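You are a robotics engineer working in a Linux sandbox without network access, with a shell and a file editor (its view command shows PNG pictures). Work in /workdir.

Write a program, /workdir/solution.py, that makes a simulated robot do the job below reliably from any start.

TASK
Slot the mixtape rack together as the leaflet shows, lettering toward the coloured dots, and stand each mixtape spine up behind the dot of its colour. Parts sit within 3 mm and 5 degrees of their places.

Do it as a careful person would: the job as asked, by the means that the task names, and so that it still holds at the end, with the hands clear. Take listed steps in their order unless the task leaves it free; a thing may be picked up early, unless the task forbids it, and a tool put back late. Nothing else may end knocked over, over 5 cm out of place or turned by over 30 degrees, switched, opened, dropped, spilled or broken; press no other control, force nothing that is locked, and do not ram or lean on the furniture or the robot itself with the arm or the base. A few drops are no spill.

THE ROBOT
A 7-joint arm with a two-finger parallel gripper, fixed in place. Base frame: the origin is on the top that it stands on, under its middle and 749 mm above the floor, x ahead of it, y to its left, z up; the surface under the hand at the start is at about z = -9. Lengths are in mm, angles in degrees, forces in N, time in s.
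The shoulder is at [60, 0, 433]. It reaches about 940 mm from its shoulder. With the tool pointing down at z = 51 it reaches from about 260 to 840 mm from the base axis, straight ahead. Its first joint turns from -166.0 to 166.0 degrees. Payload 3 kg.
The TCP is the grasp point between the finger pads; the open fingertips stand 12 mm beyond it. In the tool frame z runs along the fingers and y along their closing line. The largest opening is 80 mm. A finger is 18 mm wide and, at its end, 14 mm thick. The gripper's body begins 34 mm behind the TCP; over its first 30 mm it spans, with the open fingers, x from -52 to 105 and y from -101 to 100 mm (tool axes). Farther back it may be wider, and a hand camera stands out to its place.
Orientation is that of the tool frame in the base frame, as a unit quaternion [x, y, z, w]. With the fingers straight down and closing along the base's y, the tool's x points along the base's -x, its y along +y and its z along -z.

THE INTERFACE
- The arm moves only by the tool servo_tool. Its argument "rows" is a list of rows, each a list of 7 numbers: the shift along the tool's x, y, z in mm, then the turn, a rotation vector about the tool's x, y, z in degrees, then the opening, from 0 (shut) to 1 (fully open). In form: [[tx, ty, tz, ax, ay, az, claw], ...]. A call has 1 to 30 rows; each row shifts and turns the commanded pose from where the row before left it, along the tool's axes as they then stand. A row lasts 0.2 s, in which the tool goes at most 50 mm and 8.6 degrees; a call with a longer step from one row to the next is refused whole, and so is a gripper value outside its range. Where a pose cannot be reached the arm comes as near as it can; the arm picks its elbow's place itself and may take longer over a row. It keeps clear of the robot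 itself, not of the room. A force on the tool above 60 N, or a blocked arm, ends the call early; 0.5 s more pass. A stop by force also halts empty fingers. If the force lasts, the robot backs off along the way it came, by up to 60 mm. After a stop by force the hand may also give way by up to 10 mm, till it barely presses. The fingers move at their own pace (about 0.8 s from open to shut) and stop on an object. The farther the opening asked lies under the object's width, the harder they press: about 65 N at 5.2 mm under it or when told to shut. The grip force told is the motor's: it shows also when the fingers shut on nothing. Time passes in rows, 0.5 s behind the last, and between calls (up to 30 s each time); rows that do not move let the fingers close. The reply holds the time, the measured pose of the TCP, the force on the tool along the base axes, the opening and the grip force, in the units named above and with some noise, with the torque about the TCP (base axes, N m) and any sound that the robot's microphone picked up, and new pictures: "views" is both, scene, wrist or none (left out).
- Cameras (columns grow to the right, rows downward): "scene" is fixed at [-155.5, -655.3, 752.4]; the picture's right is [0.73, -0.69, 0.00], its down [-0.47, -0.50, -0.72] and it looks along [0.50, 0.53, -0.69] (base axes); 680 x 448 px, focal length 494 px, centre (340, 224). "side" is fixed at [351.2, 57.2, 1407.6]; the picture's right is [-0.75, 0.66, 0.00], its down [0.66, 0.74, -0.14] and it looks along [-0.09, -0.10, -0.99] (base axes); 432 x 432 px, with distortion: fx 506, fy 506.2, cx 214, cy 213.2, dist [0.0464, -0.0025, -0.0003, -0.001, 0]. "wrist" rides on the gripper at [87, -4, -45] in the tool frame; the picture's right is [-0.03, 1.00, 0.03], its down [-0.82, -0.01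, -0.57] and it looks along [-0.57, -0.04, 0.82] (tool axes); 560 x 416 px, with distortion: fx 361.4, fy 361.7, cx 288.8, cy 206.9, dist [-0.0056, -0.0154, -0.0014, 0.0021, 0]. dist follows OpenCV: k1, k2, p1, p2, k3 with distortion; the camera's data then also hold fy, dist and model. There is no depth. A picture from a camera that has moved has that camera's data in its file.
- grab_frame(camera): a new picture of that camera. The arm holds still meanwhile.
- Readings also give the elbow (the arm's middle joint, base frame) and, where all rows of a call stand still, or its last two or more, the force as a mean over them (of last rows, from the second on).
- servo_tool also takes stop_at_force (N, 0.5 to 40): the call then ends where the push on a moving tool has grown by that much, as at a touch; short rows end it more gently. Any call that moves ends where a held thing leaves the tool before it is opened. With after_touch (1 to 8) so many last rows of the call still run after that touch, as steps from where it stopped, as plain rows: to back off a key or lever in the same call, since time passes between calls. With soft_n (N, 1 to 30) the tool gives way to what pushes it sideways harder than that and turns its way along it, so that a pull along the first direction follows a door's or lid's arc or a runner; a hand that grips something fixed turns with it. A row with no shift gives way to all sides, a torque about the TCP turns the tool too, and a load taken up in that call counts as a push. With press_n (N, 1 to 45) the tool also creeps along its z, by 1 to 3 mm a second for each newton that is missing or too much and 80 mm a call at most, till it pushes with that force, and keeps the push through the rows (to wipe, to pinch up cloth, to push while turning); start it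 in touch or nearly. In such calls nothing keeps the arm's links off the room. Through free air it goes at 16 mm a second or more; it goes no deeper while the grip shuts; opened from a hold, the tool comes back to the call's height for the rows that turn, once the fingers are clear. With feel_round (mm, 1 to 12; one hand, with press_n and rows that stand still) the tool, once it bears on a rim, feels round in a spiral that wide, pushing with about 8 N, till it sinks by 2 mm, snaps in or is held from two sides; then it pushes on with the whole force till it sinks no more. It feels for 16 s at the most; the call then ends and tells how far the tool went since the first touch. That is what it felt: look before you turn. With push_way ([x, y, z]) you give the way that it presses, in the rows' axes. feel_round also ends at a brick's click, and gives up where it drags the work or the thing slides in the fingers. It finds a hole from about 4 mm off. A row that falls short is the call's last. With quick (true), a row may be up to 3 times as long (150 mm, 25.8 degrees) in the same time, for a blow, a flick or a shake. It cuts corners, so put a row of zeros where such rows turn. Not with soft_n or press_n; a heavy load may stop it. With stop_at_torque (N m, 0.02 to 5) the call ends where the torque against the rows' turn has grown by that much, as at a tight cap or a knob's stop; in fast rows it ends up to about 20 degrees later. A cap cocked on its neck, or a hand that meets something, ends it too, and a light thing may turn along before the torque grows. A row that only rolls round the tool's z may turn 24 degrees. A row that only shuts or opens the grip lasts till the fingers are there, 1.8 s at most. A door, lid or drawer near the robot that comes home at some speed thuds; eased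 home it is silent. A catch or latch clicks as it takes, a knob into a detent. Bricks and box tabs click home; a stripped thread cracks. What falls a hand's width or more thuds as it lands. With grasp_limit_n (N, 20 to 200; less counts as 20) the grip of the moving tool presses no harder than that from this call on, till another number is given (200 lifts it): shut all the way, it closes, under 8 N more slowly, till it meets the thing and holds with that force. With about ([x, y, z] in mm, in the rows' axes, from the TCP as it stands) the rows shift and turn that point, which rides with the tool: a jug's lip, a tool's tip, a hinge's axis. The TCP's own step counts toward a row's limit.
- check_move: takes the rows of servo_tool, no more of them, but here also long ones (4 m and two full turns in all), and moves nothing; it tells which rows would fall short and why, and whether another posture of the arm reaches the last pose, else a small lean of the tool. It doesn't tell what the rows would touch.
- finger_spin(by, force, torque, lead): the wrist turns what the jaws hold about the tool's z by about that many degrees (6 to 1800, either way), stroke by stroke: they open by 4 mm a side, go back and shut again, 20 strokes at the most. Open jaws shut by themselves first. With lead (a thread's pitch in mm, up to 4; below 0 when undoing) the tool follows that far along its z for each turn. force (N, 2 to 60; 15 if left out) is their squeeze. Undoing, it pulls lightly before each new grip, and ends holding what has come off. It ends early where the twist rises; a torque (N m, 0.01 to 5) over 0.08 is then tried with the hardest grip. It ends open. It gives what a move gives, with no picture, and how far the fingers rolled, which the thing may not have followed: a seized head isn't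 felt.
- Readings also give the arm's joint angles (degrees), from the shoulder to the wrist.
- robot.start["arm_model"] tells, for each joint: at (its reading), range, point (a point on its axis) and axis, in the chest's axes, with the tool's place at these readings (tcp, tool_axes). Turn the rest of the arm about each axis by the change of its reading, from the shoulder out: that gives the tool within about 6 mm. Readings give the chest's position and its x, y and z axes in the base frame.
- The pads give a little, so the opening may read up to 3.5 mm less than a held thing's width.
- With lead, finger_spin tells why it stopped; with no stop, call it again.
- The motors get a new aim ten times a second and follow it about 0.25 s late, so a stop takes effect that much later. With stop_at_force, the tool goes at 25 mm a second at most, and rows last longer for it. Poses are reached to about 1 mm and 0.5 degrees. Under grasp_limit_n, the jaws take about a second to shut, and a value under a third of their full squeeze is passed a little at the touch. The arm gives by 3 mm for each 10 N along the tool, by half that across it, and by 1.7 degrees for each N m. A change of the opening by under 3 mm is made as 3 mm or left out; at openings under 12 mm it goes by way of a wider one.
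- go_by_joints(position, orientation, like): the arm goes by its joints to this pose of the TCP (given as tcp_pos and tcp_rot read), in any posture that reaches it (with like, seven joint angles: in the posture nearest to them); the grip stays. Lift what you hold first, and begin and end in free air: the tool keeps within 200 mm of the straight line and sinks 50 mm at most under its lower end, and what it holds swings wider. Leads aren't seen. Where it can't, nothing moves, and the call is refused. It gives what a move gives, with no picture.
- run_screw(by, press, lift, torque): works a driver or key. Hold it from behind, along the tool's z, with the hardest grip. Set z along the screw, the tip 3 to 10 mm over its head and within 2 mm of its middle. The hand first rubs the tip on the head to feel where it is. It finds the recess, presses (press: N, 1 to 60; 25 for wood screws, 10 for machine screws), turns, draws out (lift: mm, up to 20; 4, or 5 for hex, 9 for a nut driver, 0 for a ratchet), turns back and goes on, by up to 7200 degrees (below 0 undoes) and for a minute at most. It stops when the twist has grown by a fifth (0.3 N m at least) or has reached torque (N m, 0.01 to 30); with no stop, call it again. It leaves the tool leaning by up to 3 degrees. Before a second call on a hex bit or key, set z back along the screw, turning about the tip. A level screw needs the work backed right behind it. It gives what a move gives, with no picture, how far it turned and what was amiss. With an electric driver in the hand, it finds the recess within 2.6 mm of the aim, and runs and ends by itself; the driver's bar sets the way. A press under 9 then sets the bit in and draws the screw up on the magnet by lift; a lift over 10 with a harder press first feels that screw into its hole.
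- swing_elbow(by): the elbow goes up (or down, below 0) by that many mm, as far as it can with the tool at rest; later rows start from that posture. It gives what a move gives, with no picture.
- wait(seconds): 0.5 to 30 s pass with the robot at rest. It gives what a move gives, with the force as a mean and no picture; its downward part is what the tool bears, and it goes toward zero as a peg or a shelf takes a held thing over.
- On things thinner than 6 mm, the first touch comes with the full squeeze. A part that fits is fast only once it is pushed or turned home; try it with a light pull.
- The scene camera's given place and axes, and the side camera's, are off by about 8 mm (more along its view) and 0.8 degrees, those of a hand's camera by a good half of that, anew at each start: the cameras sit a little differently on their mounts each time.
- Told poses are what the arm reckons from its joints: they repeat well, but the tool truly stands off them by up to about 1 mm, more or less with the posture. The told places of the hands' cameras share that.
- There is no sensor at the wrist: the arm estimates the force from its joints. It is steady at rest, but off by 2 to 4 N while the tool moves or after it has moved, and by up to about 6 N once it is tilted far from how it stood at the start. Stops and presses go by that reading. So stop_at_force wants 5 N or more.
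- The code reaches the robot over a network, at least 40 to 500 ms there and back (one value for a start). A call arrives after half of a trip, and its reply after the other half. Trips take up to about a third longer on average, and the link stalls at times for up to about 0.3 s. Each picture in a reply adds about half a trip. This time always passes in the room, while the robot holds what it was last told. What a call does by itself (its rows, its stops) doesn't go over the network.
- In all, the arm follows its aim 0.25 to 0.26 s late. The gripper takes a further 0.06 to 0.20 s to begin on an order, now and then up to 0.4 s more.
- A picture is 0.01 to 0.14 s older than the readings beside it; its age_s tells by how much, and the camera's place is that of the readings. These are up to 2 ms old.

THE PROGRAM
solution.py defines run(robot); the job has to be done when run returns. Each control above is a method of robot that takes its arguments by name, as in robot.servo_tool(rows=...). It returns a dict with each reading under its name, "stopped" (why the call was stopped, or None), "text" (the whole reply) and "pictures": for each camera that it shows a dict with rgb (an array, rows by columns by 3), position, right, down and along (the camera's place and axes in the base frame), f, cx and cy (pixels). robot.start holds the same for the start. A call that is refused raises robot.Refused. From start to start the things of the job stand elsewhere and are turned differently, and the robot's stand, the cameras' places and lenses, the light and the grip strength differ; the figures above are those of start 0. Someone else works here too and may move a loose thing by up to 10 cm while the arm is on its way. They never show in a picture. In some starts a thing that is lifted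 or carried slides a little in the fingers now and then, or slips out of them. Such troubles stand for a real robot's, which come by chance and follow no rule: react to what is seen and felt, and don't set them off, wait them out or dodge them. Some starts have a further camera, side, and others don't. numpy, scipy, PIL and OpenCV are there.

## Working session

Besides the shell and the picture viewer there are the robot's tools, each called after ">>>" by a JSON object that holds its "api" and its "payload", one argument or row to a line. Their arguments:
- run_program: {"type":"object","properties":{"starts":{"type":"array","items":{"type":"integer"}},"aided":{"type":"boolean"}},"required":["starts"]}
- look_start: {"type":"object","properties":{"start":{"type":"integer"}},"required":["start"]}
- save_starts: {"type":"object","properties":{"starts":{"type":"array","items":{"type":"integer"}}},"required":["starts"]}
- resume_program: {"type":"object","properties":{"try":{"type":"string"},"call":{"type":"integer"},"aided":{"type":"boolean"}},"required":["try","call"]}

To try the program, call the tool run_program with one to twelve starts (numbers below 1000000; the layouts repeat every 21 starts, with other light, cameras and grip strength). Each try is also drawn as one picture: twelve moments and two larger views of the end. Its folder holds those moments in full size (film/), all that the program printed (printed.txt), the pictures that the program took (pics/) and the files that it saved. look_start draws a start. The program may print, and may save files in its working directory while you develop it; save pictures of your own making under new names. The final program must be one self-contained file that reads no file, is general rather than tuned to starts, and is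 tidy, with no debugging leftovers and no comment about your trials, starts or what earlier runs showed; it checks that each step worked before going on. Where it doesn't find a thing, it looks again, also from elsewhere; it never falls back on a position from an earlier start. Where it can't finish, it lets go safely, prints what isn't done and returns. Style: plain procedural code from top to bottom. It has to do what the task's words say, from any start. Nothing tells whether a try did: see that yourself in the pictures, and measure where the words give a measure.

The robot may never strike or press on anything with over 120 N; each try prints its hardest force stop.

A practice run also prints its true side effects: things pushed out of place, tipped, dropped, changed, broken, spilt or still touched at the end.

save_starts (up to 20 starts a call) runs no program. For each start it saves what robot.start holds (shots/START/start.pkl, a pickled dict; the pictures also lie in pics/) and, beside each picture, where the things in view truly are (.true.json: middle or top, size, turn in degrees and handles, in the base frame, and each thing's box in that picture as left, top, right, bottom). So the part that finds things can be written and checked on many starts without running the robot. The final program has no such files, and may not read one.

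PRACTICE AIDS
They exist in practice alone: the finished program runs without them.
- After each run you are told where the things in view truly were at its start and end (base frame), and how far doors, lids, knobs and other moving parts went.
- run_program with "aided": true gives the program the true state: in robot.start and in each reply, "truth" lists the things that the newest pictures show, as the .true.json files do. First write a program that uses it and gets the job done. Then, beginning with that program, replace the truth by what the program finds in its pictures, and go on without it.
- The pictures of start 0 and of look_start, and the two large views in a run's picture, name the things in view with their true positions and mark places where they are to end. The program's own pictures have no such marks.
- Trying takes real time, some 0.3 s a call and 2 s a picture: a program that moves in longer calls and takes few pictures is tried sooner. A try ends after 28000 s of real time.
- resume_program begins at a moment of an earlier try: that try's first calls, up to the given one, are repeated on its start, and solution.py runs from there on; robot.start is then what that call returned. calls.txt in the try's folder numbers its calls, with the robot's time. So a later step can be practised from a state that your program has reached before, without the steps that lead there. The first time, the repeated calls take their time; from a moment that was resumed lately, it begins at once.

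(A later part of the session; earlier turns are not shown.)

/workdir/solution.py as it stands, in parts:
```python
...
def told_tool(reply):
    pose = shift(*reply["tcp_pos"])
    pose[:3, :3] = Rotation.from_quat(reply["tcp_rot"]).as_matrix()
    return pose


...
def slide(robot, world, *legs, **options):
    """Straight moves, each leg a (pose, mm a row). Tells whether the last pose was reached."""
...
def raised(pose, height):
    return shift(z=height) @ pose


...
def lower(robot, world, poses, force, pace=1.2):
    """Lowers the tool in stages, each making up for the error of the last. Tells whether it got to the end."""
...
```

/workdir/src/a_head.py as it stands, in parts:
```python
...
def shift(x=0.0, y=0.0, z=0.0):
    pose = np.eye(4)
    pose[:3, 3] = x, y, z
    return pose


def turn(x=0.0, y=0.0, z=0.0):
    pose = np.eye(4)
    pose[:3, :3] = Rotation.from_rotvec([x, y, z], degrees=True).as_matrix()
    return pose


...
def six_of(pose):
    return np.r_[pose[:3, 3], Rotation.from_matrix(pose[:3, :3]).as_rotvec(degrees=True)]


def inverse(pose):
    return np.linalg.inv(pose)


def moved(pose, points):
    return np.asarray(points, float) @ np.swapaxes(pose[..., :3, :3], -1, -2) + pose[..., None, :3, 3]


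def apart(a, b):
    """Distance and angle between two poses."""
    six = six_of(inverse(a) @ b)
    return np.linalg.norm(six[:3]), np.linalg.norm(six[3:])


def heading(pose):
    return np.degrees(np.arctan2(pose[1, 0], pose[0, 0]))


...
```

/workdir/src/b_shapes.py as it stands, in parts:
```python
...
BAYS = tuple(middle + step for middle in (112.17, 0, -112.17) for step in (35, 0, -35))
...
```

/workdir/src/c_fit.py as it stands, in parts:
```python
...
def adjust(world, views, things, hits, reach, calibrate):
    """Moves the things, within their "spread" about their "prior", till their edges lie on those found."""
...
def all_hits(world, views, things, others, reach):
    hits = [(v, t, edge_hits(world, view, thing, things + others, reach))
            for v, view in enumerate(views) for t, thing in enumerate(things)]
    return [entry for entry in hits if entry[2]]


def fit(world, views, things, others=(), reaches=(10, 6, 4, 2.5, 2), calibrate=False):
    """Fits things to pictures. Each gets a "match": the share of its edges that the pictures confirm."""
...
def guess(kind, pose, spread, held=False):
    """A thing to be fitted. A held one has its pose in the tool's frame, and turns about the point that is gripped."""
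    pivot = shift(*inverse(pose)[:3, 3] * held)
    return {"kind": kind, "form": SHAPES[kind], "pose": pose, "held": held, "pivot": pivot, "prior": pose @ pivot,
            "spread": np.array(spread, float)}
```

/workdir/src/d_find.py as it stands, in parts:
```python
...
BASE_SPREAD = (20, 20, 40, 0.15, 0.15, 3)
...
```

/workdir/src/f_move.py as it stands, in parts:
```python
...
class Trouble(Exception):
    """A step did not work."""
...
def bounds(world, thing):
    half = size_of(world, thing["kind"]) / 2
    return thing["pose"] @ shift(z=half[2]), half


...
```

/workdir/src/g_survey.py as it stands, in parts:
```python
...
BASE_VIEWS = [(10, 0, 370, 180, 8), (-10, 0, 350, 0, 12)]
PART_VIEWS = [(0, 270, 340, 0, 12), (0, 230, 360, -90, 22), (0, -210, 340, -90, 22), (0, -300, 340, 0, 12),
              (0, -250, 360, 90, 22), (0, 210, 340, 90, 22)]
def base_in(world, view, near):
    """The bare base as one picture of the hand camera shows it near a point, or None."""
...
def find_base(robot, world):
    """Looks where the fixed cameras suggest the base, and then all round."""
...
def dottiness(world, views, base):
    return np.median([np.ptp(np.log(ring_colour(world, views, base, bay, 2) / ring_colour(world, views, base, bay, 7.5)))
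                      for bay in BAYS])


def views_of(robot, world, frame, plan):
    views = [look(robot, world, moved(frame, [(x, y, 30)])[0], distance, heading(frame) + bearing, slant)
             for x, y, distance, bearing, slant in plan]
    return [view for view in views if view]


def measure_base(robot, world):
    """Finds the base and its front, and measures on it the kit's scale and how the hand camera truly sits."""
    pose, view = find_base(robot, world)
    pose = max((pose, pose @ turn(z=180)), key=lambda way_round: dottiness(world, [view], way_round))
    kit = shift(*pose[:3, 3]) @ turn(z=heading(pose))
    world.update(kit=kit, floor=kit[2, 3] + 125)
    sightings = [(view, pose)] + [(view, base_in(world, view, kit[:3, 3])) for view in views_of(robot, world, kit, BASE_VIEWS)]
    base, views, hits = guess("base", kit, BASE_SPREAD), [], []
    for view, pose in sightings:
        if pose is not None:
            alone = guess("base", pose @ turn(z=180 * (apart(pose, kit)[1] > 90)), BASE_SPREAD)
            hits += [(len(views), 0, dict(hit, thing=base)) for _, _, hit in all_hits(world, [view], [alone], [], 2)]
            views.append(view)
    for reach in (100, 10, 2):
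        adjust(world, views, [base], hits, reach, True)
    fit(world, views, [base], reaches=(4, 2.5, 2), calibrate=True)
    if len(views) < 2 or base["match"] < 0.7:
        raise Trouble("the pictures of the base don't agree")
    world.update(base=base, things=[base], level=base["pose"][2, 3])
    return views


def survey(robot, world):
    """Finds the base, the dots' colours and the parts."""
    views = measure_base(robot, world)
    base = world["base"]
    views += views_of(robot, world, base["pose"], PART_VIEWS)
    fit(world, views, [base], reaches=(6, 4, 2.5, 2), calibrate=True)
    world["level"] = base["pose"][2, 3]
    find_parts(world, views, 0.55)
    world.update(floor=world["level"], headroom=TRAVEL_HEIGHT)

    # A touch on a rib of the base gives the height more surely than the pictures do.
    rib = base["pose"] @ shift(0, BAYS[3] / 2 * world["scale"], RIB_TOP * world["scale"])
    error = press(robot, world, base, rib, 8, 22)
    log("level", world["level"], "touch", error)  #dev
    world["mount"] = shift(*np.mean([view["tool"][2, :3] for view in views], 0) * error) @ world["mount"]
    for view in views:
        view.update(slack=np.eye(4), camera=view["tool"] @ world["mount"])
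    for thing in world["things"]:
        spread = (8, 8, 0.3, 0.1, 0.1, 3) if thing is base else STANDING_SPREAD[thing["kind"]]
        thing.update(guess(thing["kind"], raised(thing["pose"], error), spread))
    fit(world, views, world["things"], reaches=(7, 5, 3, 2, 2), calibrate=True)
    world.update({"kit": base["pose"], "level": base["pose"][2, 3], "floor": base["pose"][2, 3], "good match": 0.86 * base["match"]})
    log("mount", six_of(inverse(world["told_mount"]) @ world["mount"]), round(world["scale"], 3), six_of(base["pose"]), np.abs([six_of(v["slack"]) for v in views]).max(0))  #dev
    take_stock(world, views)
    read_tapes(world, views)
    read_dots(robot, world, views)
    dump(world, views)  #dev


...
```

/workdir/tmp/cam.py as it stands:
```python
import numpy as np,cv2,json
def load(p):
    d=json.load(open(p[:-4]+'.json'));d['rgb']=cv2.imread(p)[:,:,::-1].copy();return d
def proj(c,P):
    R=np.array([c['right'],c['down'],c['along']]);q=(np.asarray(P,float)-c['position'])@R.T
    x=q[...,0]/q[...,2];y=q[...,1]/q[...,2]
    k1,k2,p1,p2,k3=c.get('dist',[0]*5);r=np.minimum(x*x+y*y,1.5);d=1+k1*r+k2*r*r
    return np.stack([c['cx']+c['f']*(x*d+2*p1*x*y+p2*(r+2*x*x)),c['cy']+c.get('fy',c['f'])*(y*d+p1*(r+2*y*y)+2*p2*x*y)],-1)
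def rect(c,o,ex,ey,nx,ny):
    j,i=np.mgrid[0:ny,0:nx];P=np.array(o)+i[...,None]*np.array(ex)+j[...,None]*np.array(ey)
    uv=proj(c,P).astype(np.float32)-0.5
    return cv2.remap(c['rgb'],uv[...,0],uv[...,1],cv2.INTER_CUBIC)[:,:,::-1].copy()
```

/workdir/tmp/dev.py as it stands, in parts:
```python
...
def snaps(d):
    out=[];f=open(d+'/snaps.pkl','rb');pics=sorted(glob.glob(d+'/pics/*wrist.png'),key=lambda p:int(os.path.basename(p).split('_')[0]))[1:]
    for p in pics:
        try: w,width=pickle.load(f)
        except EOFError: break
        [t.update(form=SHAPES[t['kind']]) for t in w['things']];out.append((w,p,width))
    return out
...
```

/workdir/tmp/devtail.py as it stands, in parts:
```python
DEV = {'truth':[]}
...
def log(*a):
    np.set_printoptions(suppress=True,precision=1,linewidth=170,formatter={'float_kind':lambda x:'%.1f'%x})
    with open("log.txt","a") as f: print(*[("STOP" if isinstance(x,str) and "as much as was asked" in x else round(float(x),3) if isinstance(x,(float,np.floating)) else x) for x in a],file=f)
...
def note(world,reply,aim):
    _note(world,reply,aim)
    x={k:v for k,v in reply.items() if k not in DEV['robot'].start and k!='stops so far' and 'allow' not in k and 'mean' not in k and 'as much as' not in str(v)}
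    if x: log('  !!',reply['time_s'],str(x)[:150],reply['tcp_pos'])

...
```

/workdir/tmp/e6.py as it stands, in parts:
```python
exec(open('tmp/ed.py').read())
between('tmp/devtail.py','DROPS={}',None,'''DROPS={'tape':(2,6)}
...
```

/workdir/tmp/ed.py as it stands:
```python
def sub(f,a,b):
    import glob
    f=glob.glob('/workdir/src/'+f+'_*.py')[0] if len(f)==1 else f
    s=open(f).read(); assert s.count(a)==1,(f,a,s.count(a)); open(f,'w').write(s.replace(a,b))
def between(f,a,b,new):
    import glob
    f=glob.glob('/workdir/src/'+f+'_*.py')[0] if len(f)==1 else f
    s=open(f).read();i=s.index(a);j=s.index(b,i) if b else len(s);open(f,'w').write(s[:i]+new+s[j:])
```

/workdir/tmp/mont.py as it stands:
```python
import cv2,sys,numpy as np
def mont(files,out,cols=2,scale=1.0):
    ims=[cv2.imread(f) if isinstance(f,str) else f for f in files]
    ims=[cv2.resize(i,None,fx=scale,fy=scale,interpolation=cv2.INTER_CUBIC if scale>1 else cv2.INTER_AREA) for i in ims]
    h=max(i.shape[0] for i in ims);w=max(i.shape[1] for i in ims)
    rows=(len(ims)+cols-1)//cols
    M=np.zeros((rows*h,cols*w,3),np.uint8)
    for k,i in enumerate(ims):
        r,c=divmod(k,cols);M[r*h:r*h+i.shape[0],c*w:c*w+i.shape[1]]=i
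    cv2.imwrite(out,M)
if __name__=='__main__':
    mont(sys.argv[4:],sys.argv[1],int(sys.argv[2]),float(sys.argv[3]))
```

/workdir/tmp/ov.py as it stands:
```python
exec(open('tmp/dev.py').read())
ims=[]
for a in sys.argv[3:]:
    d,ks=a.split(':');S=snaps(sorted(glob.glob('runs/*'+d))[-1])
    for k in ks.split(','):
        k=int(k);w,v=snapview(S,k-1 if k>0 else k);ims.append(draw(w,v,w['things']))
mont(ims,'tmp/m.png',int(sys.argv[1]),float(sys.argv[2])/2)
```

```bash
cd /workdir && cat > tmp/e7.py <<'E'
exec(open('tmp/ed.py').read())
between('g','def measure_base(','def survey(','''def calibrated(world, views, scale):
    """Copies of the world and the views with base, scale and camera mount fitted, beginning with a guess of the scale."""
    world, views = dict(world, scale=scale), [dict(view) for view in views]
    base, hits = guess("base", world["kit"], BASE_SPREAD), []
    for number, view in enumerate(views):
        pose = base_in(world, view, world["kit"][:3, 3])
        if pose is not None:
            alone = guess("base", pose @ turn(z=180 * (apart(pose, world["kit"])[1] > 90)), BASE_SPREAD)
            hits += [(number, 0, dict(hit, thing=base)) for _, _, hit in all_hits(world, [view], [alone], [], 2)]
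    for reach in (100, 10, 2):
        adjust(world, views, [base], hits, reach, True)
    fit(world, views, [base], reaches=(4, 2.5, 2), calibrate=True)
    log("calibrated", scale, round(world["scale"], 3), round(base["pose"][2, 3], 1), round(base["match"], 3))  #dev
    return dict(world, base=base, things=[base], level=base["pose"][2, 3]), views


def measure_base(robot, world):
    """Finds the base and its front, and measures on it the kit's scale and how the hand camera truly sits."""
    pose, view = find_base(robot, world)
    pose = max((pose, pose @ turn(z=180)), key=lambda way_round: dottiness(world, [view], way_round))
    kit = shift(*pose[:3, 3]) @ turn(z=heading(pose))
    world.update(kit=kit, floor=kit[2, 3] + 125)
    views = [view] + views_of(robot, world, kit, BASE_VIEWS)
    best, views = max((calibrated(world, views, scale) for scale in np.arange(0.91, 1.04, 0.02)),
                      key=lambda trial: trial[0]["base"]["match"])
    if len(views) < 2 or best["base"]["match"] < 0.7:
        raise Trouble("the pictures of the base don't agree")
    world.update(best, floor=best["level"] + 125)
    return views


''')
sub('g','''    world.update({"kit": base["pose"], "level"''','''    if base["match"] < clearest - 0.07:
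        raise Trouble("the pictures of the base don't agree with what was felt")
    world.update({"kit": base["pose"], "level"''')
sub('g','''    base = world["base"]
    views += views_of(robot, world, base["pose"], PART_VIEWS)''','''    base, clearest = world["base"], world["base"]["match"]
    views += views_of(robot, world, base["pose"], PART_VIEWS)''')
sub('g','rib, 8, 22)','rib, 8, 26)')
E
python3 tmp/e7.py; V=1 python3 tmp/cal.py '[(.97,0)]' 026_start42 026_start54 | grep -v base_in; (FULL=1 python3 tmp/cal.py '[(.97,10),(.97,-10)]' 026_start4 > tmp/p1.txt 2>&1 & FULL=1 python3 tmp/cal.py '[(.97,10),(.97,-10)]' 026_start5 026_start6 > tmp/p2.txt 2>&1; wait); cat tmp/p1.txt tmp/p2.txt
```

```text
calibrated 0.91 0.935 -7.2 0.885
calibrated 0.93 0.994 -29.5 0.823
calibrated 0.9500000000000001 0.935 -7.2 0.885
calibrated 0.9700000000000001 0.994 -29.5 0.822
calibrated 0.9900000000000001 0.935 -7.3 0.885
calibrated 1.0100000000000002 0.994 -29.5 0.823
calibrated 1.0300000000000002 0.935 -7.2 0.886
026_start42  m 0.89 ds -0.003 dl -7.2 n 1 mz -0.7 18s
calibrated 0.91 0.936 5.7 0.92
calibrated 0.93 0.936 5.5 0.926
calibrated 0.9500000000000001 0.936 5.7 0.921
calibrated 0.9700000000000001 0.936 5.5 0.927
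calibrated 0.9900000000000001 0.936 5.7 0.92
calibrated 1.0100000000000002 0.936 5.6 0.928
calibrated 1.0300000000000002 0.936 5.7 0.921
026_start54  m 0.93 ds 0.001 dl 2.6 n 1 mz 0.2 20s
026_start42 {'m1': 0.9, 's1': 0.94, 'l1': -2.7} m 0.92 ds -0.001 dl -0.2 n 16 mz -18.9 29s | {'m1': 0.92, 's1': 0.94, 'l1': 1.21} m 0.92 ds -0.000 dl 0.0 n 16 mz 0.7 29s
026_start43 {'m1': 0.85, 's1': 0.95, 'l1': -8.79} m 0.91 ds -0.002 dl 0.5 n 16 mz -10.6 30s | {'m1': 0.88, 's1': 0.96, 'l1': 10.09} m 0.91 ds -0.002 dl -0.0 n 16 mz 9.8 29s
026_start44 {'m1': 0.77, 's1': 0.96, 'l1': 0.37} m 0.91 ds 0.000 dl 0.2 n 16 mz -10.3 28s | {'m1': 0.9, 's1': 0.98, 'l1': -0.59} m 0.91 ds 0.001 dl -0.1 n 16 mz 9.7 28s
026_start46 {'m1': 0.92, 's1': 0.99, 'l1': 0.58} m 0.92 ds -0.002 dl -0.0 n 16 mz -5.2 28s | {'m1': 0.84, 's1': 1.0, 'l1': 9.23} m 0.92 ds -0.001 dl -0.7 n 16 mz 15.2 28s
026_start48 {'m1': 0.94, 's1': 0.97, 'l1': -6.08} m 0.95 ds -0.002 dl 0.3 n 16 mz -8.3 30s | {'m1': 0.93, 's1': 0.97, 'l1': -1.17} m 0.95 ds -0.002 dl 0.2 n 16 mz 11.8 30s
026_start49 {'m1': 0.96, 's1': 0.95, 'l1': 0.9} m 0.96 ds -0.002 dl 0.1 n 16 mz -7.0 29s | {'m1': 0.92, 's1': 0.95, 'l1': 8.18} m 0.96 ds -0.001 dl 0.1 n 16 mz 12.9 30s
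026_start51 {'m1': 0.95, 's1': 1.0, 'l1': 0.29} m 0.96 ds -0.001 dl 0.1 n 16 mz 5.0 31s | {'m1': 0.85, 's1': 1.01, 'l1': 14.73} m 0.92 ds 0.003 dl 0.3 n 16 mz 22.7 30s
026_start52 {'m1': 0.92, 's1': 0.98, 'l1': -2.55} m 0.97 ds -0.004 dl 0.5 n 16 mz -15.9 30s | {'m1': 0.96, 's1': 0.98, 'l1': 0.54} m 0.97 ds -0.004 dl 0.0 n 16 mz 4.4 29s
026_start54 {'m1': 0.94, 's1': 0.93, 'l1': 0.95} m 0.94 ds -0.002 dl 0.1 n 16 mz -6.4 30s | {'m1': 0.9, 's1': 0.93, 'l1': 11.42} m 0.94 ds -0.002 dl -0.0 n 16 mz 13.6 30s
026_start59 {'m1': 0.96, 's1': 0.95, 'l1': -2.13} m 0.96 ds -0.001 dl -0.0 n 16 mz -15.9 29s | {'m1': 0.96, 's1': 0.95, 'l1': 0.11} m 0.96 ds -0.001 dl -0.0 n 16 mz 4.0 30s
026_start61 {'m1': 0.9, 's1': 0.96, 'l1': -11.14} m 0.94 ds -0.002 dl 0.2 n 16 mz -16.2 29s | {'m1': 0.93, 's1': 0.96, 'l1': -0.49} m 0.93 ds -0.002 dl -0.0 n 16 mz 3.9 29s
026_start62 {'m1': 0.96, 's1': 0.96, 'l1': 0.14} m 0.96 ds -0.002 dl 0.0 n 16 mz -5.0 29s | {'m1': 0.88, 's1': 0.97, 'l1': 9.09} m 0.96 ds -0.001 dl -0.1 n 16 mz 15.0 29s
```

```bash
cd /workdir && cat > tmp/lg.sh <<'E'
#!/bin/bash
# usage: lg.sh start pattern before after [nth]
d=$(ls -d runs/*_start$1 | tail -1)
grep -v -e ^cand\ [tdsr] -e base_in -e '0.0 0$' $d/log.txt > /tmp/l.txt; n=$(grep -n -e "$2" /tmp/l.txt | sed -n ${5:-1}p | cut -d: -f1)
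sed -n $((n-$3)),$((n+$4))p /tmp/l.txt | cut -c1-140
E
for s in 54 51; do echo == $s; grep -e ^take -e DROP -e TROUBLE -e 'stand up' -e dragged -e 'set down' -e UNKNOWN -e '!!' runs/026_start$s/log.txt | cut -c1-150 | sed -n 5,42p; done
```

```text
== 54
take sign [30.0 0.0 85.3 0.0 180.0 0.0] -0.0 0 8 1.9
take rail [75.0 0.0 30.9 -0.0 -160.0 -0.0] 0.0 0 8 7.4
TROUBLE the front rail it is not where it was [195.1 -248.2 94.5 -111.4 -120.3 -19.0]
take rail [75.0 0.0 30.9 -0.0 -160.0 -0.0] 0.0 0 8 7.4
TROUBLE the front rail it is not where it was [195.1 -248.6 94.3 -111.3 -120.2 -19.1]
take rail [75.0 0.0 30.9 -0.0 -160.0 -0.0] 0.0 0 8 7.4
take tape [7.0 0.0 60.3 0.0 180.0 0.0] -0.0 0 8 10.2
  !! 734.1 {'stopped in row 25': 'the force on the tool passed its limit at 67 N (the readings are from after the stop); the commanded pose is now the
take tape [-7.0 0.0 60.3 0.0 160.0 0.0] -0.0 1 8 9.4
DROP tape [-32.5 -78.3 155.3 3.4 2.3 -12.4]
TROUBLE the mixtape for dot 2 the fingers don't hold it [281.6 -247.5 219.7 11.8 162.2 2.8]
stand up 90.201 to [-119.0 293.6 50.8 -46.7 80.9 46.7]
take tape [-36.4 -7.5 32.7 15.7 119.3 119.3] -0.0 14 8 24.2
  set down [-1.3 0.4 -0.6 -0.0 0.0 -0.0] -1.073 STOP [1.8, 0.1, 0.5]
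stand up 90.126 to [102.6 279.9 0.0 0.0 0.0 -90.0]
take tape [-20.0 0.0 70.2 166.3 -0.0 68.9] -0.0 37 8 7.9
  set down [-0.2 0.5 0.4 0.0 0.4 0.0] -0.418 STOP [-1.0, 2.9, 1.0]
take tape [-7.0 0.0 60.3 0.0 170.0 0.0] 0.0 1 8 8.9
TROUBLE the mixtape for dot 2 it does not go in [316.8 -59.4 200.1 178.9 7.0 -15.1]
UNKNOWN teal mixtape [400.0, -378.0, 36.0] 4.0 0 [3.0, 69.0]
UNKNOWN white mixtape [262.0, -407.0, 36.0] -175.0 0 [3.0, 69.0]
take tape [-7.0 0.0 60.3 0.0 170.0 0.0] 0.0 1 8 9.8
TROUBLE the mixtape for dot 2 it does not go in [314.1 -57.2 199.7 178.6 6.8 -16.5]
UNKNOWN teal mixtape [400.0, -378.0, 36.0] 4.0 0 [3.0, 69.0]
UNKNOWN white mixtape [262.0, -407.0, 36.0] -175.0 0 [3.0, 69.0]
take tape [-7.0 0.0 60.3 0.0 170.0 0.0] -0.0 1 8 9.8
TROUBLE the mixtape for dot 2 it does not go in [314.5 -57.6 198.0 178.7 6.8 -16.2]
UNKNOWN teal mixtape [400.0, -378.0, 36.0] 4.0 0 [3.0, 69.0]
UNKNOWN white mixtape [262.0, -407.0, 36.0] -175.0 0 [3.0, 69.0]
take tape [7.0 0.0 60.3 -179.3 0.0 15.7] -0.0 0 8 9.8
TROUBLE the mixtape for dot 2 it does not go in [306.7 -58.4 200.9 178.2 7.5 -18.1]
UNKNOWN teal mixtape [400.0, -378.0, 36.0] 4.0 0 [3.0, 69.0]
UNKNOWN white mixtape [262.0, -407.0, 36.0] -175.0 0 [3.0, 69.0]
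take tape [7.0 0.0 60.3 -179.3 0.0 15.7] 0.0 0 8 9.7
TROUBLE the mixtape for dot 2 it does not go in [306.4 -59.0 201.2 178.3 7.3 -16.0]
UNKNOWN teal mixtape [400.0, -378.0, 36.0] 4.0 0 [3.0, 69.0]
UNKNOWN white mixtape [262.0, -407.0, 36.0] -175.0 0 [3.0, 69.0]
take tape [7.0 0.0 60.3 -179.3 0.0 15.7] -0.0 0 8 5.8
== 51
take sign [0.0 0.0 91.6 0.0 180.0 0.0] -0.0 0 8 2.1
take rail [15.0 0.0 33.2 177.3 -0.0 31.3] 0.0 1 8 4.6
  !! 490.3 {'stopped in row 16': 'the force on the tool passed its limit at 62 N (the readings are from after the stop); the commanded pose is now the
  !! 528.2 {'stopped in row 18': 'the force on the tool passed its limit at 66 N (the readings are from after the stop); the commanded pose is now the
take tape [-14.0 0.0 64.7 0.0 170.0 0.0] 0.0 1 8 5.7
take tape [7.0 0.0 64.7 -179.3 0.0 15.7] -0.0 0 8 5.7
DROP tape [-55.0 -178.2 153.1 5.2 -0.4 168.9]
  !! 702.0 {'heard': 'thud'} [334.5, -369.2, 222.8]
TROUBLE the mixtape for dot 2 the fingers don't hold it [334.5 -369.2 222.8 -1.9 173.6 0.2]
stand up 55.847 to [-99.6 -0.0 0.0 0.0 0.0 -90.0]
take tape [37.5 0.0 67.6 -0.0 -150.0 -0.0] 25.0 60 8 17.2
TROUBLE the mixtape for dot 2 the fingers don't hold it [255.6 -452.1 55.6 -142.8 -2.5 -33.9]
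stand up 56.307 to [-99.6 -0.0 0.0 0.0 0.0 -90.0]
take tape [37.5 0.0 67.6 -0.0 -150.0 -0.0] 25.0 60 8 17.6
TROUBLE the mixtape for dot 2 the fingers don't hold it [254.9 -453.6 55.0 -142.0 -2.3 -33.9]
stand up 56.813 to [-99.6 -0.0 0.0 0.0 0.0 -90.0]
take tape [37.5 0.0 67.6 -0.0 -150.0 -0.0] 25.0 60 8 18.3
TROUBLE the mixtape for dot 2 the fingers don't hold it [255.4 -452.3 55.1 -141.6 -2.9 -33.2]
stand up 56.41 to [-99.6 -0.0 0.0 0.0 0.0 -90.0]
take tape [37.5 0.0 67.6 -0.0 -150.0 -0.0] 25.0 60 8 17.7
TROUBLE the mixtape for dot 2 the fingers don't hold it [255.3 -452.3 54.7 -141.7 -2.4 -33.7]
stand up 56.762 to [-99.6 -0.0 0.0 0.0 0.0 -90.0]
take tape [37.5 0.0 67.6 -0.0 -150.0 -0.0] 25.0 60 8 18.2
TROUBLE the mixtape for dot 2 the fingers don't hold it [255.6 -453.3 54.3 -141.7 -2.3 -33.4]
take tape [14.0 0.0 64.7 179.3 -0.0 15.7] -0.0 1 8 4.8
stand up 0.912 to [-0.0 -288.9 0.0 0.0 0.0 -90.0]
take tape [37.5 0.0 74.6 -0.0 -150.0 -0.0] -25.0 29 8 21.6
TROUBLE the mixtape for dot 4 the fingers don't hold it [297.7 -501.4 80.4 -148.2 -7.9 -36.1]
TROUBLE the mixtape for dot 4 no grip
take tape [-21.0 0.0 64.7 179.3 -0.0 15.7] -0.0 0 8 6.3
take tape [-7.0 0.0 64.7 0.0 180.0 0.0] 0.0 0 8 1.0
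take tape [7.0 0.0 64.7 -180.0 0.0 0.0] -0.0 1 8 0.9
DROP tape [27.2 -170.7 155.3 5.3 -7.6 -177.0]
TROUBLE the mixtape for dot 7 the fingers don't hold it [405.1 -341.9 224.5 -22.9 174.5 -6.9]
UNKNOWN white mixtape [335.0, -454.0, 40.0] -168.0 12 [5.0, 76.0]
stand up 89.405 to [109.6 298.9 0.0 -0.0 -0.0 120.0]
take tape [48.5 0.0 64.5 -0.0 -105.0 -0.0] -0.0 31 8 9.2
TROUBLE the mixtape for dot 7 the fingers did not get round it [356.7 -456.8 98.7 -8.9 159.1 61.0]
```

```bash
cd /workdir && tmp/lg.sh 54 'take rail' 3 14 | cut -c1-100;echo ...; tmp/lg.sh 54 '734.1' 18 5| cut -c1-100; echo ...; tmp/lg.sh 54 'set down' 0 36 2| cut -c1-100
```

```text
 snap 33 t 387.0
 snap 34 t 392.8
  refit rail  [-0.1 0.0 0.2 0.0 -0.0 0.0] 0.91 196
take rail [75.0 0.0 30.9 -0.0 -160.0 -0.0] 0.0 0 8 7.4
 snap 35 t 402.6
  refit rail  [0.0 8.1 0.0 4.1 0.0 0.0] 0.91 43
TROUBLE the front rail it is not where it was [195.1 -248.2 94.5 -111.4 -120.3 -19.0]
 snap 36 t 412.5
 snap 37 t 417.2
 snap 38 t 425.1
 snap 39 t 428.9
  refit base  [0.1 -0.2 -0.4 0.0 -0.0 -0.0] 0.93 1843
  refit tape  [-0.1 0.1 -0.2 -0.1 0.2 0.0] 0.96 146
  refit tape  [-0.1 0.3 0.2 0.0 0.2 0.1] 0.95 73
  refit tape  [0.3 -0.2 0.1 -0.2 -0.2 0.1] 0.99 73
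  refit tape  [-0.1 -0.7 -0.6 -0.1 -0.0 0.1] 0.99 65
  refit rail  [1.0 2.4 -0.2 6.9 -0.0 -0.1] 0.66 299
  refit tape  [-0.4 0.5 0.0 0.0 0.1 -0.0] 0.97 29
...
  refit base  [-0.1 -0.4 -0.0 -0.1 -0.0 -0.1] 0.89 241
 snap 58 t 662.2
  refit tape held [-0.0 0.0 -0.0 0.0 0.0 0.0] 0.91 23
  true [0.1 -0.3 1.1] 0 -0.312
  end [0.4 -0.2 -6.9 -0.2 -0.2 -0.0] STOP [-2.2, 2.1, 0.4]
  pressed sway [0.2 0.1 -6.4 -0.1 0.2 -0.0] None [-1.0, 1.1, 5.8]
  refused [-67.0 17.1 72.1 154.7 140.8 -26.3 -143.5] [-18.8 -6.9 20.0 153.7 19.2 -30.0 -40.1] it fou
  refused [-19.2 -7.0 20.2 153.7 18.7 -29.8 -39.5] [45.2 6.3 -82.8 139.0 -103.1 -16.2 83.2] it found
  other posture [-11.6 -0.2 -6.8 146.3 -42.6 -23.1 22.2] [13.0 -0.3 -31.3 146.3 -42.2 -23.0 21.9]
  refused [-11.6 -0.2 -6.8 146.3 -42.6 -23.1 22.2] [45.2 6.3 -82.8 139.0 -103.1 -16.2 83.2] it found
 snap 59 t 710.2
  refit tape held [0.3 0.2 -0.4 0.0 0.3 0.1] 0.95 22
  true [1.0 -0.4 1.0] 0 1.688
  refit base  [0.3 0.2 0.1 -0.1 0.0 -0.1] 0.93 255
 snap 60 t 714.8
  refit tape held [-0.1 -0.2 0.3 0.1 -0.1 -0.1] 0.94 23
  true [0.3 -0.1 0.4] 0 0.688
  end [0.3 0.2 -6.9 0.1 -0.0 -0.0] STOP [0.1, 0.8, 0.4]
  !! 734.1 {'stopped in row 25': 'the force on the tool passed its limit at 67 N (the readings are f
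  pressed sway [-0.6 0.2 -0.2 -0.0 -0.4 0.8] stopped in row 25: the force on the tool passed its lim
 snap 61 t 741.5
  refit base  [0.9 0.0 -0.1 -0.0 -0.0 -0.2] 0.87 277
  refit tape  [-0.9 0.2 0.1 0.1 0.1 -0.5] 0.98 22
  misfit [-0.9 0.6 0.3 -0.9 -0.3 0.0]
...
  set down [-0.2 0.5 0.4 0.0 0.4 0.0] -0.418 STOP [-1.0, 2.9, 1.0]
 snap 79 t 998.9
 snap 80 t 1002.4
 snap 81 t 1006.1
 snap 82 t 1013.2
  refit tape  [0.5 -1.3 -1.2 -0.3 -0.0 -0.2] 0.94 156
take tape [-7.0 0.0 60.3 0.0 170.0 0.0] 0.0 1 8 8.9
 snap 83 t 1025.6
  refit tape  [0.0 0.4 0.6 0.2 -0.3 0.1] 1.0 25
  width 15.8 15.8 [-1.7, 1.8, -0.8]
  lifted [-0.6, 0.9, -1.0] 15.8 None
 snap 84 t 1051.5
  refit tape held [0.3 -0.1 0.1 0.0 -0.2 -0.0] 1.0 22
  true [-0.5 -0.6 0.4] 0 0.688
  refit base  [-0.2 -0.5 0.4 -0.2 0.2 0.1] 0.93 210
 snap 85 t 1056.2
  refit tape held [-0.1 -0.0 -0.0 -0.0 0.0 -0.0] 1.0 15
  true [-0.2 -0.0 0.5] 0 0.688
  end [-1.3 -0.2 -7.0 -0.1 -0.2 -0.0] STOP [-0.6, 0.8, 0.0]
  pressed sway [-1.1 0.3 -6.5 0.0 -0.1 -0.0] None [-2.1, 2.0, 6.1]
 snap 86 t 1082.1
  refit tape held [0.0 0.0 0.0 0.0 -0.1 0.0] 1.0 22
  true [-0.8 0.5 0.1] 0 0.688
  refit base  [-0.4 -0.0 0.1 -0.1 0.1 0.1] 0.93 214
 snap 87 t 1086.8
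  refit tape held [-0.0 -0.0 -0.0 -0.0 0.1 -0.0] 1.0 15
  true [-0.2 -0.2 -0.1] 0 0.688
  end [-1.2 0.2 -6.6 -0.0 -0.3 0.0] STOP [-0.8, 2.0, -2.2]
  pressed sway [-1.1 0.5 -6.2 0.0 -0.2 0.3] None [-1.6, 3.6, 5.0]
 snap 88 t 1112.9
  refit tape held [-0.0 -0.0 0.0 -0.1 -0.1 0.0] 1.0 22
  true [-0.7 0.3 0.7] 0 0.688
  refit base  [-0.2 -0.1 -0.4 -0.0 0.0 0.1] 0.93 212
 snap 89 t 1117.8
  refit tape held [-0.0 0.0 0.0 0.0 0.0 -0.0] 1.0 15
  true [-0.9 -0.2 0.3] 1 0.688
  end [-0.7 -0.8 -7.5 0.3 -0.1 0.1] STOP [-0.9, 2.9, -0.8]
```

```bash
cd /workdir && grep -e '^take tape' -e '  end' -e 'sway' runs/026_start54/log.txt | sed -n '7,200p' | sed 's/STOP.*//; s/None//;s/pressed //' | awk '/^take/{print "";printf "%s\n", $0;next}/end/{printf " |%s %s %s",$2,$3,$4}/sway/{printf " >%s",$4}' | cut -c1-200; python3 tmp/ov.py 2 1.1 start54:84,85,35,61
```

```text
take tape [7.0 0.0 60.3 0.0 180.0 0.0] -0.0 0 8 10.2
 |[0.4 -0.2 -6.9 >-6.4 |[0.3 0.2 -6.9 >-0.2
take tape [-7.0 0.0 60.3 0.0 160.0 0.0] -0.0 1 8 9.4

take tape [-36.4 -7.5 32.7 15.7 119.3 119.3] -0.0 14 8 24.2

take tape [-20.0 0.0 70.2 166.3 -0.0 68.9] -0.0 37 8 7.9

take tape [-7.0 0.0 60.3 0.0 170.0 0.0] 0.0 1 8 8.9
 |[-1.3 -0.2 -7.0 >-6.5 |[-1.2 0.2 -6.6 >-6.2 |[-0.7 -0.8 -7.5 >-6.7 |[-1.4 0.6 -6.8 >-6.1 |[-7.2 0.8 -41.8 |[-1.2 0.2 -6.8 >-6.0
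take tape [-7.0 0.0 60.3 0.0 170.0 0.0] 0.0 1 8 9.8
 |[-1.1 0.1 -7.6 >-7.1 |[-1.5 -0.1 -7.0 >-6.8 |[-0.8 -0.7 -4.4 >-4.3 |[-2.1 0.1 -6.9 >-6.4 |[-7.5 0.8 -41.5 |[-1.5 0.2 -6.9 >-6.6
take tape [-7.0 0.0 60.3 0.0 170.0 0.0] -0.0 1 8 9.8
 |[-1.7 -0.4 -6.6 >-6.4 |[-1.2 0.1 -7.2 >-6.9 |[-8.2 0.8 -40.4 |[-2.3 0.4 -7.5 >-6.8 |[-8.3 0.1 -41.5 |[-2.8 -0.1 -7.6 >-7.0
take tape [7.0 0.0 60.3 -179.3 0.0 15.7] -0.0 0 8 9.8
 |[-1.4 -0.1 -6.8 >-6.5 |[-1.6 0.0 -7.5 >-6.8 |[-1.4 0.4 -7.8 >-7.1 |[-1.7 -0.7 -7.7 >-6.7 |[-2.0 -0.1 -6.9 >-6.1 |[-8.2 0.7 -40.5
take tape [7.0 0.0 60.3 -179.3 0.0 15.7] 0.0 0 8 9.7
 |[-1.7 -0.1 -7.5 >-6.5 |[-1.5 -0.1 -6.9 >-6.7 |[-1.6 0.9 -7.2 >-6.3 |[-1.5 -1.1 -8.4 |[-1.6 -0.1 -7.7 >-6.9 |[-7.5 0.7 -41.4
take tape [7.0 0.0 60.3 -179.3 0.0 15.7] -0.0 0 8 5.8
 |[-1.2 0.4 -7.2 >-6.2 |[-2.5 -0.2 -7.1 >-5.8 |[-0.3 0.5 0.0
take tape [7.0 0.0 60.3 -179.3 0.0 15.7] -0.0 0 8 4.6
 |[-0.6 -0.1 -6.3 >-5.2 |[-1.4 -0.4 -7.0 >-5.8 |[-0.9 -0.0 -7.0 >-5.8 |[-2.3 -0.8 -5.7 >-5.0 |[-1.8 -1.0 -7.6 >-5.9 |[-7.1 -0.4 -40.6
take tape [7.0 0.0 60.3 -179.3 0.0 15.7] -0.0 0 8 4.6
 |[-1.5 -0.4 -6.5 >-5.4 |[0.6 -0.4 -0.0
take tape [14.0 0.0 60.3 -0.0 -170.0 -0.0] 0.0 0 8 11.3
```

View /workdir/tmp/m.png

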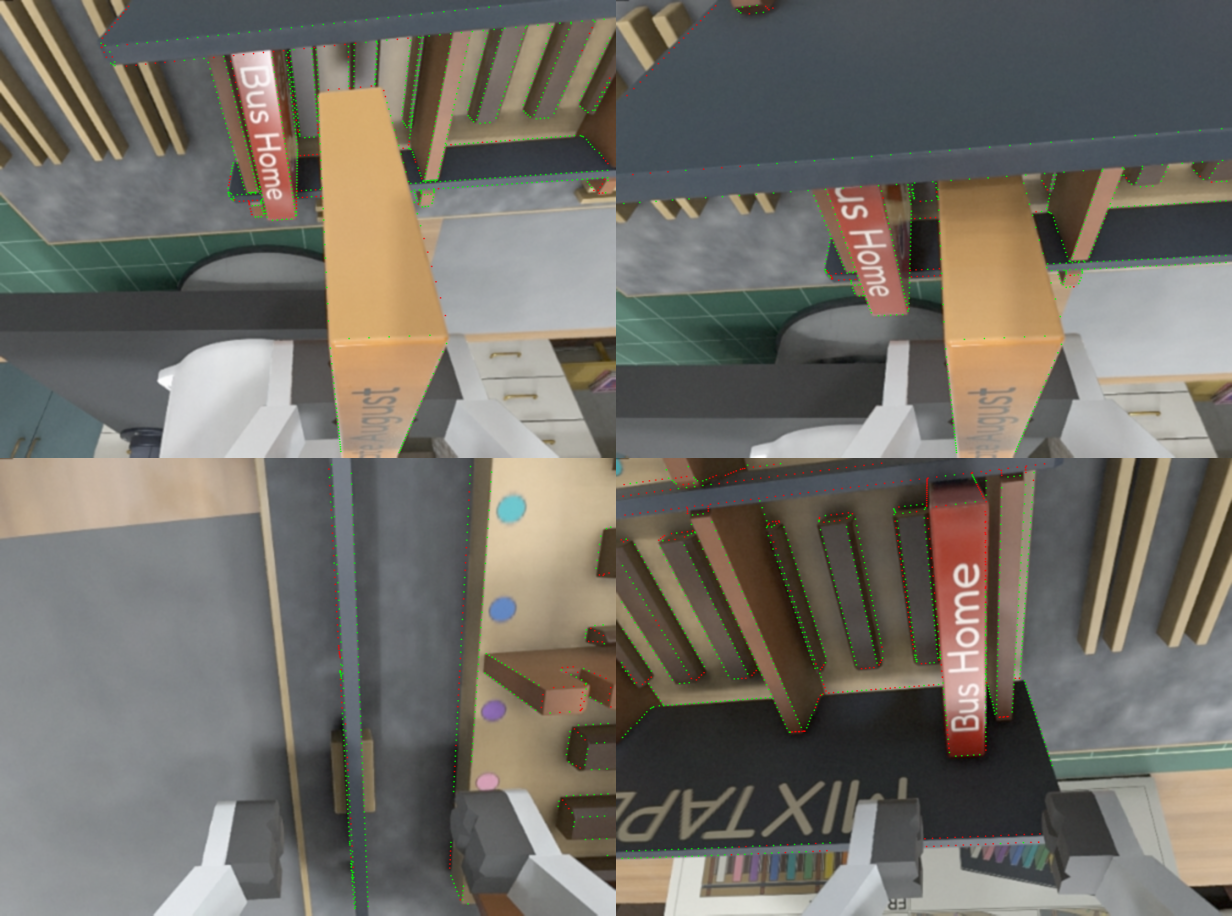

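```bash
cd /workdir && cat > tmp/t14.py <<'E'
exec(open('tmp/dev.py').read())
NAMES='red orange yellow green teal blue purple pink white'.split()
E=[]
for d in sorted(glob.glob('runs/02[246]_*')):
    if not os.path.exists(d+'/end.pkl'): continue
    T=pickle.load(open(d+'/end.pkl','rb'));D=pickle.load(open(d+'/survey.pkl','rb'))
    dv=np.array([t['centre'] for t in T if t['name']=='rack divider']);sg=[t for t in T if t['name']=='rack sign']
    if len(dv)<4 or not sg or sg[0]['centre'][2]<70: continue
    s=sg[0]['size'][0]/370;c=dv.mean(0);v=np.linalg.svd(dv-c)[2][0];u=np.array([v[1],-v[0],0])
    if (sg[0]['centre']-c)@u<0: u,v=-u,-v
    N={t['name']:t for t in T}
    e=np.array([((N[n+' mixtape']['centre']-c)@v-b*s) if n+' mixtape' in N else np.nan for n,b in zip(NAMES,BAYS)]);e[abs(e)>3]=np.nan;E.append(e)
    print(d[5:],round(s,3),N['red mixtape']['size'] if 'red mixtape' in N else '',end='; ')
print();print(np.nanmean(E,0),np.nanstd(E,0))
S=snaps('runs/026_start54')
for k in (57,58,60,84,85,87,89):
    w=S[k-1][0];T=w['truth'];B=inverse(w['base']['pose']);h=[t for t in w['things'] if t['held']][0];P=B@w['tool']@bounds(w,h)[0]
    tt=min([t for t in T if 'mixtape' in t['name']],key=lambda t:-t['centre'][2] if 'leaflet' not in t['name'] else 0)
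    print(k,six_of(P@turn(z=180*(P[0,0]<0))),moved(B,[tt['centre']])[0],round((tt['yaw']-heading(w['base']['pose'])+90)%180-90,1),tt['tilt'],[(moved(B,[t['centre']])[0][:2]/w['scale']).round(1) for t in T if t['name'] in('rack divider','tape rack base')])
E
python3 tmp/t14.py
```

```text
022_start22 0.957 [104.0, 16.0, 67.0]; 022_start23 0.978 [107.0, 17.0, 68.0]; 022_start25 0.995 [108.0, 17.0, 70.0]; 022_start26 0.986 [107.0, 17.0, 69.0]; 022_start27 0.97 [106.0, 16.0, 68.0]; 022_start28 0.951 [104.0, 16.0, 67.0]; 022_start29 0.965 [105.0, 16.0, 68.0]; 022_start31 0.984 [107.0, 17.0, 69.0]; 022_start32 0.968 [106.0, 16.0, 68.0]; 022_start33 0.935 [102.0, 16.0, 65.0]; 022_start34 0.941 [103.0, 16.0, 66.0]; 024_start42 0.938 [102.0, 16.0, 66.0]; 024_start44 0.978 [107.0, 17.0, 68.0]; 024_start45 0.981 [107.0, 17.0, 69.0]; 024_start48 0.97 [106.0, 16.0, 68.0]; 024_start50 0.965 [105.0, 16.0, 68.0]; 024_start53 0.968 [106.0, 16.0, 68.0]; 024_start55 0.941 [103.0, 16.0, 66.0]; 024_start56 0.981 [107.0, 17.0, 69.0]; 024_start57 0.989 [108.0, 17.0, 69.0]; 024_start59 0.951 [104.0, 16.0, 67.0]; 024_start60 0.949 [103.0, 16.0, 66.0]; 024_start62 0.962 [105.0, 16.0, 67.0]; 026_start43 0.957 [104.0, 16.0, 67.0]; 026_start44 0.978 [107.0, 17.0, 68.0]; 026_start46 0.995 [108.0, 17.0, 70.0]; 026_start48 0.97 [106.0, 16.0, 68.0]; 026_start49 0.951 [104.0, 16.0, 67.0]; 026_start51 0.997 [109.0, 17.0, 70.0]; 026_start52 0.984 [107.0, 17.0, 69.0]; 026_start54 0.935 [102.0, 16.0, 65.0]; 026_start61 0.965 [105.0, 16.0, 67.0]; 026_start62 0.962 [105.0, 16.0, 67.0]; 
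[-0.3  -0.33 -0.18 -0.02 -0.09 -0.08  0.05  0.21  0.11] [0.36 0.41 0.32 0.37 0.32 0.36 0.37 0.46 0.36]
57 [  0.03 137.12 172.33  -0.12   0.07   0.04] [  0.09 137.28 172.56] 0.3 0 [array([   0.5, -168. ]), array([  1. , -56.2]), array([ 0.5, 55.7]), array([  1. , 167.4]), array([ 0.3, -0.3])]
58 [ -6.11 137.23 110.72   0.11  -0.18  -0.01] [ -5.98 136.9  111.83] -0.6 0 [array([   0.9, -167.7]), array([  1.2, -55.9]), array([ 0.5, 56. ]), array([  0.8, 167.8]), array([0.3, 0.1])]
60 [ -5.59 136.71 111.14  -0.05  -0.06   0.  ] [ -5.42 136.53 111.84] -0.5 0 [array([   0.9, -167.9]), array([  1. , -56.1]), array([ 0.1, 55.8]), array([  0.4, 168.6]), array([ 0.1, -0.1])]
84 [ -0.29 104.18 172.08   0.15  -0.09  -0.16] [ -0.23 104.86 172.62] -0.3 0 [array([   0.3, -168.1]), array([  0.1, -56.3]), array([-0. , 56.5]), array([  0.9, 168.2]), array([ 0. , -0.4])]
85 [ -6.58 104.35 110.14   0.35  -0.09  -0.  ] [ -6.35 104.39 110.62] -0.3 0 [array([   0.3, -167.8]), array([  0.2, -56. ]), array([ 0.1, 56.9]), array([  1.1, 168.6]), array([0.2, 0. ])]
87 [ -6.27 104.07 110.79   0.07  -0.09  -0.04] [ -6.04 104.27 110.63] -0.4 0 [array([   0.4, -167.8]), array([  0.4, -56. ]), array([ 0.5, 56.9]), array([  1.6, 168.6]), array([0.6, 0. ])]
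89 [ -6.78 104.15 109.8   -0.06   0.26  -0.31] [ -5.8  104.34 110.06] -0.5 1 [array([   0.4, -167.7]), array([  0.5, -55.9]), array([ 0.7, 55.9]), array([  0.9, 168.8]), array([0.7, 0.1])]
```

```bash
cd /workdir && awk '$2>1050 && $2<1085' runs/026_start54/calls.txt | tr '\n' ';'; cat src/[a-z]_*.py tmp/devtail.py > solution.py; cat >> solution.py <<'E'
def run(robot):
    DEV['robot']=robot
    world={'opening':0};note(world,robot.start,told_tool(robot.start));T=world['tool']
    print(six_of(T).round(1))
    def probe(D,name):
        P=shift(*T[:3,3])@turn(z=4.6)@D@turn(z=-4.6)@shift(*-T[:3,3])@T
        slide(robot,world,(raised(T,10),3),(raised(P,10),1))
        lower(robot,world,[raised(P,7),raised(P,-10)],6,0.7)
        print(name,((world['tool']-T)[:3,3]@turn(z=4.6)[:3,:3]).round(1),world['reply']['wrist_torque'],end=' | ')
        slide(robot,world,(raised(world['tool'],8),3))
    for y in (-3,-2,-1,0,1,2,3): probe(shift(y=y),f'y{y}')
    for a in (-2,-1,1,2): probe(turn(z=a),f'yaw{a}')
E
```

```text
389 1051.5 s go_by_joints;390 1052.0 s grab_frame;391 1056.2 s servo_tool;392 1056.6 s grab_frame;393 1059.3 s servo_tool;394 1066.3 s servo_tool;395 1069.3 s servo_tool;396 1075.4 s servo_tool;397 1081.0 s servo_tool;398 1082.1 s go_by_joints;399 1082.5 s grab_frame;
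```

>>> {"api": "resume_program", "payload": {
  "try": "runs/026_start54",
  "call": 395,
  "aided": true
}}

```text
start 54: the program ran to its end; ended at 1183 s after 44 calls; force stops 1, the hardest at 64 N; side effects: wj swift foot tipped; wj swift collar tipped; wj swift knob tipped; the hand isn't clear of wj mix red; picture: runs/027_start54/film.png
truly, at the start (base frame, mm): rack divider middle [284.0, 188.0, 32.0], turned -175.0 degrees; rack divider middle [287.0, 144.0, 32.0], turned -175.0 degrees; rack divider middle [291.0, 99.0, 32.0], turned -176.0 degrees; rack divider middle [295.0, 54.0, 32.0], turned -175.0 degrees; front rail middle [189.0, -174.0, 20.0], turned 95.0 degrees; rack sign middle [435.0, -154.0, 50.0], turned 94.0 degrees; red mixtape middle [411.0, -519.0, 36.0], turned -175.0 degrees; orange mixtape middle [267.0, -478.0, 36.0], turned -175.0 degrees; yellow mixtape middle [406.0, -449.0, 36.0], turned -175.0 degrees; green mixtape middle [264.0, -442.0, 36.0], turned -174.0 degrees; teal mixtape middle [400.0, -378.0, 36.0], turned 4.0 degrees; blue mixtape middle [270.0, -513.0, 36.0], turned -175.0 degrees; purple mixtape middle [408.0, -484.0, 36.0], turned -175.0 degrees; pink mixtape middle [403.0, -413.0, 36.0], turned -175.0 degrees; white mixtape middle [262.0, -407.0, 36.0], turned -175.0 degrees; mixtape rack leaflet middle [591.0, -55.0, 124.0], turned -85.0 degrees
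truly, at the end (base frame, mm): rack divider middle [325.0, -320.0, 37.0], turned -176.0 degrees; rack divider middle [317.0, -216.0, 37.0], turned -176.0 degrees; rack divider middle [310.0, -112.0, 37.0], turned -176.0 degrees; rack divider middle [302.0, -7.0, 37.0], turned -175.0 degrees; front rail middle [257.0, -168.0, 48.0], turned 94.0 degrees; rack sign middle [370.0, -159.0, 78.0], turned -86.0 degrees; red mixtape middle [303.0, -27.0, 56.0], turned -176.0 degrees; orange mixtape middle [326.0, -256.0, 58.0], turned 116.0 degrees; yellow mixtape middle [406.0, -449.0, 36.0], turned -175.0 degrees; green mixtape middle [265.0, -442.0, 36.0], turned -174.0 degrees; teal mixtape middle [400.0, -378.0, 36.0], turned 4.0 degrees; blue mixtape middle [270.0, -513.0, 36.0], turned -175.0 degrees; purple mixtape middle [409.0, -484.0, 36.0], turned -175.0 degrees; pink mixtape middle [403.0, -413.0, 36.0], turned -175.0 degrees; white mixtape middle [262.0, -407.0, 36.0], turned -175.0 degrees; tape rack base middle [313.0, -164.0, 19.0], turned -86.0 degrees
[313.5 -58.5  86.7 178.6   6.6 -15.4]
y-3 [ -1.   -2.9 -10. ] [-0.1, 0.09, -0.01] | y-2 [ -0.   -2.5 -10.2] [0.04, -0.08, -0.02] | y-1 [  0.5  -0.2 -10.6] [-0.01, -0.05, 0.03] | y0 [ -0.3  -0.3 -11. ] [-0.12, -0.06, 0.11] | y1 [ -1.    1.2 -10.2] [-0.02, 0.01, -0.09] | y2 [ -1.5   1.9 -11.3] [-0.13, 0.01, 0.04] | y3 [ -0.3   3.2 -10.8] [-0.03, 0.03, -0.02] | yaw-2 [ 0.   0.2 -9.9] [-0.07, -0.15, 0.13] | yaw-1 [ -0.3   0.4 -10.9] [-0.01, -0.05, 0.04] | yaw1 [ -0.2   0.1 -11.2] [-0.25, -0.05, 0.1] | yaw2 [-0.1 -0.2 -9.9] [0.07, 0.01, 0.0] |
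```

```bash
cd /workdir; ls runs/027_start54 runs/027_start54/film; head -8 runs/027_start54/calls.txt; tail -46 runs/027_start54/calls.txt | head -8;  python3 - <<'E'
import cv2,glob,sys
sys.path.insert(0,'tmp')
from mont import mont
f=sorted(glob.glob('runs/027_start54/film/*'))
mont([cv2.imread(x) for x in f[:4]],'tmp/m.png',2,0.8)
E
```

```text
runs/027_start54:
calls.txt
film
film.png
printed.txt
solution.py

runs/027_start54/film:
00_0s.png
01_41s.png
02_90s.png
03_131s.png
04_188s.png
05_261s.png
06_403s.png
07_561s.png
08_736s.png
09_865s.png
10_1012s.png
11_1183s.png
1 1.2 s servo_tool
2 1.6 s grab_frame
3 3.0 s grab_frame
4 5.7 s go_by_joints
5 6.0 s grab_frame
6 11.2 s go_by_joints
7 11.6 s grab_frame
8 15.8 s go_by_joints
394 1051.9 s servo_tool
395 1054.8 s servo_tool
396 1057.4 s servo_tool
397 1059.1 s servo_tool
398 1065.0 s servo_tool
399 1066.5 s servo_tool
400 1069.0 s servo_tool
401 1070.8 s servo_tool
```

View /workdir/tmp/m.png

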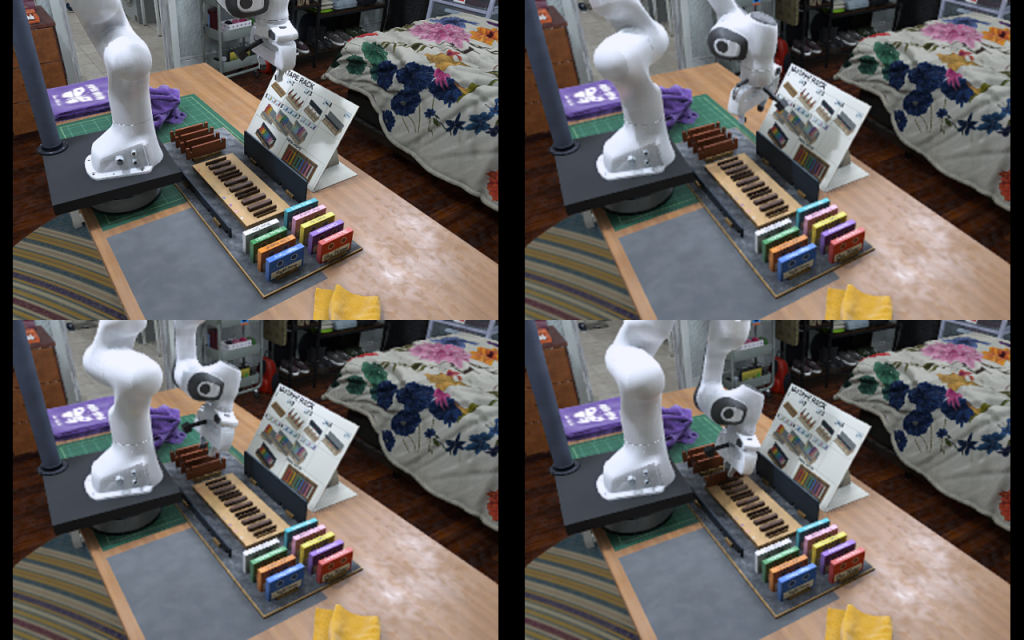

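```bash
cd /workdir && awk '$2>655 && $2<690' runs/026_start54/calls.txt | tr '\n' ';'
```

```text
255 655.8 s go_by_joints;256 657.5 s go_by_joints;257 657.9 s grab_frame;258 662.2 s servo_tool;259 662.6 s grab_frame;260 665.3 s servo_tool;261 672.2 s servo_tool;262 675.0 s servo_tool;263 680.7 s servo_tool;264 686.5 s servo_tool;
```

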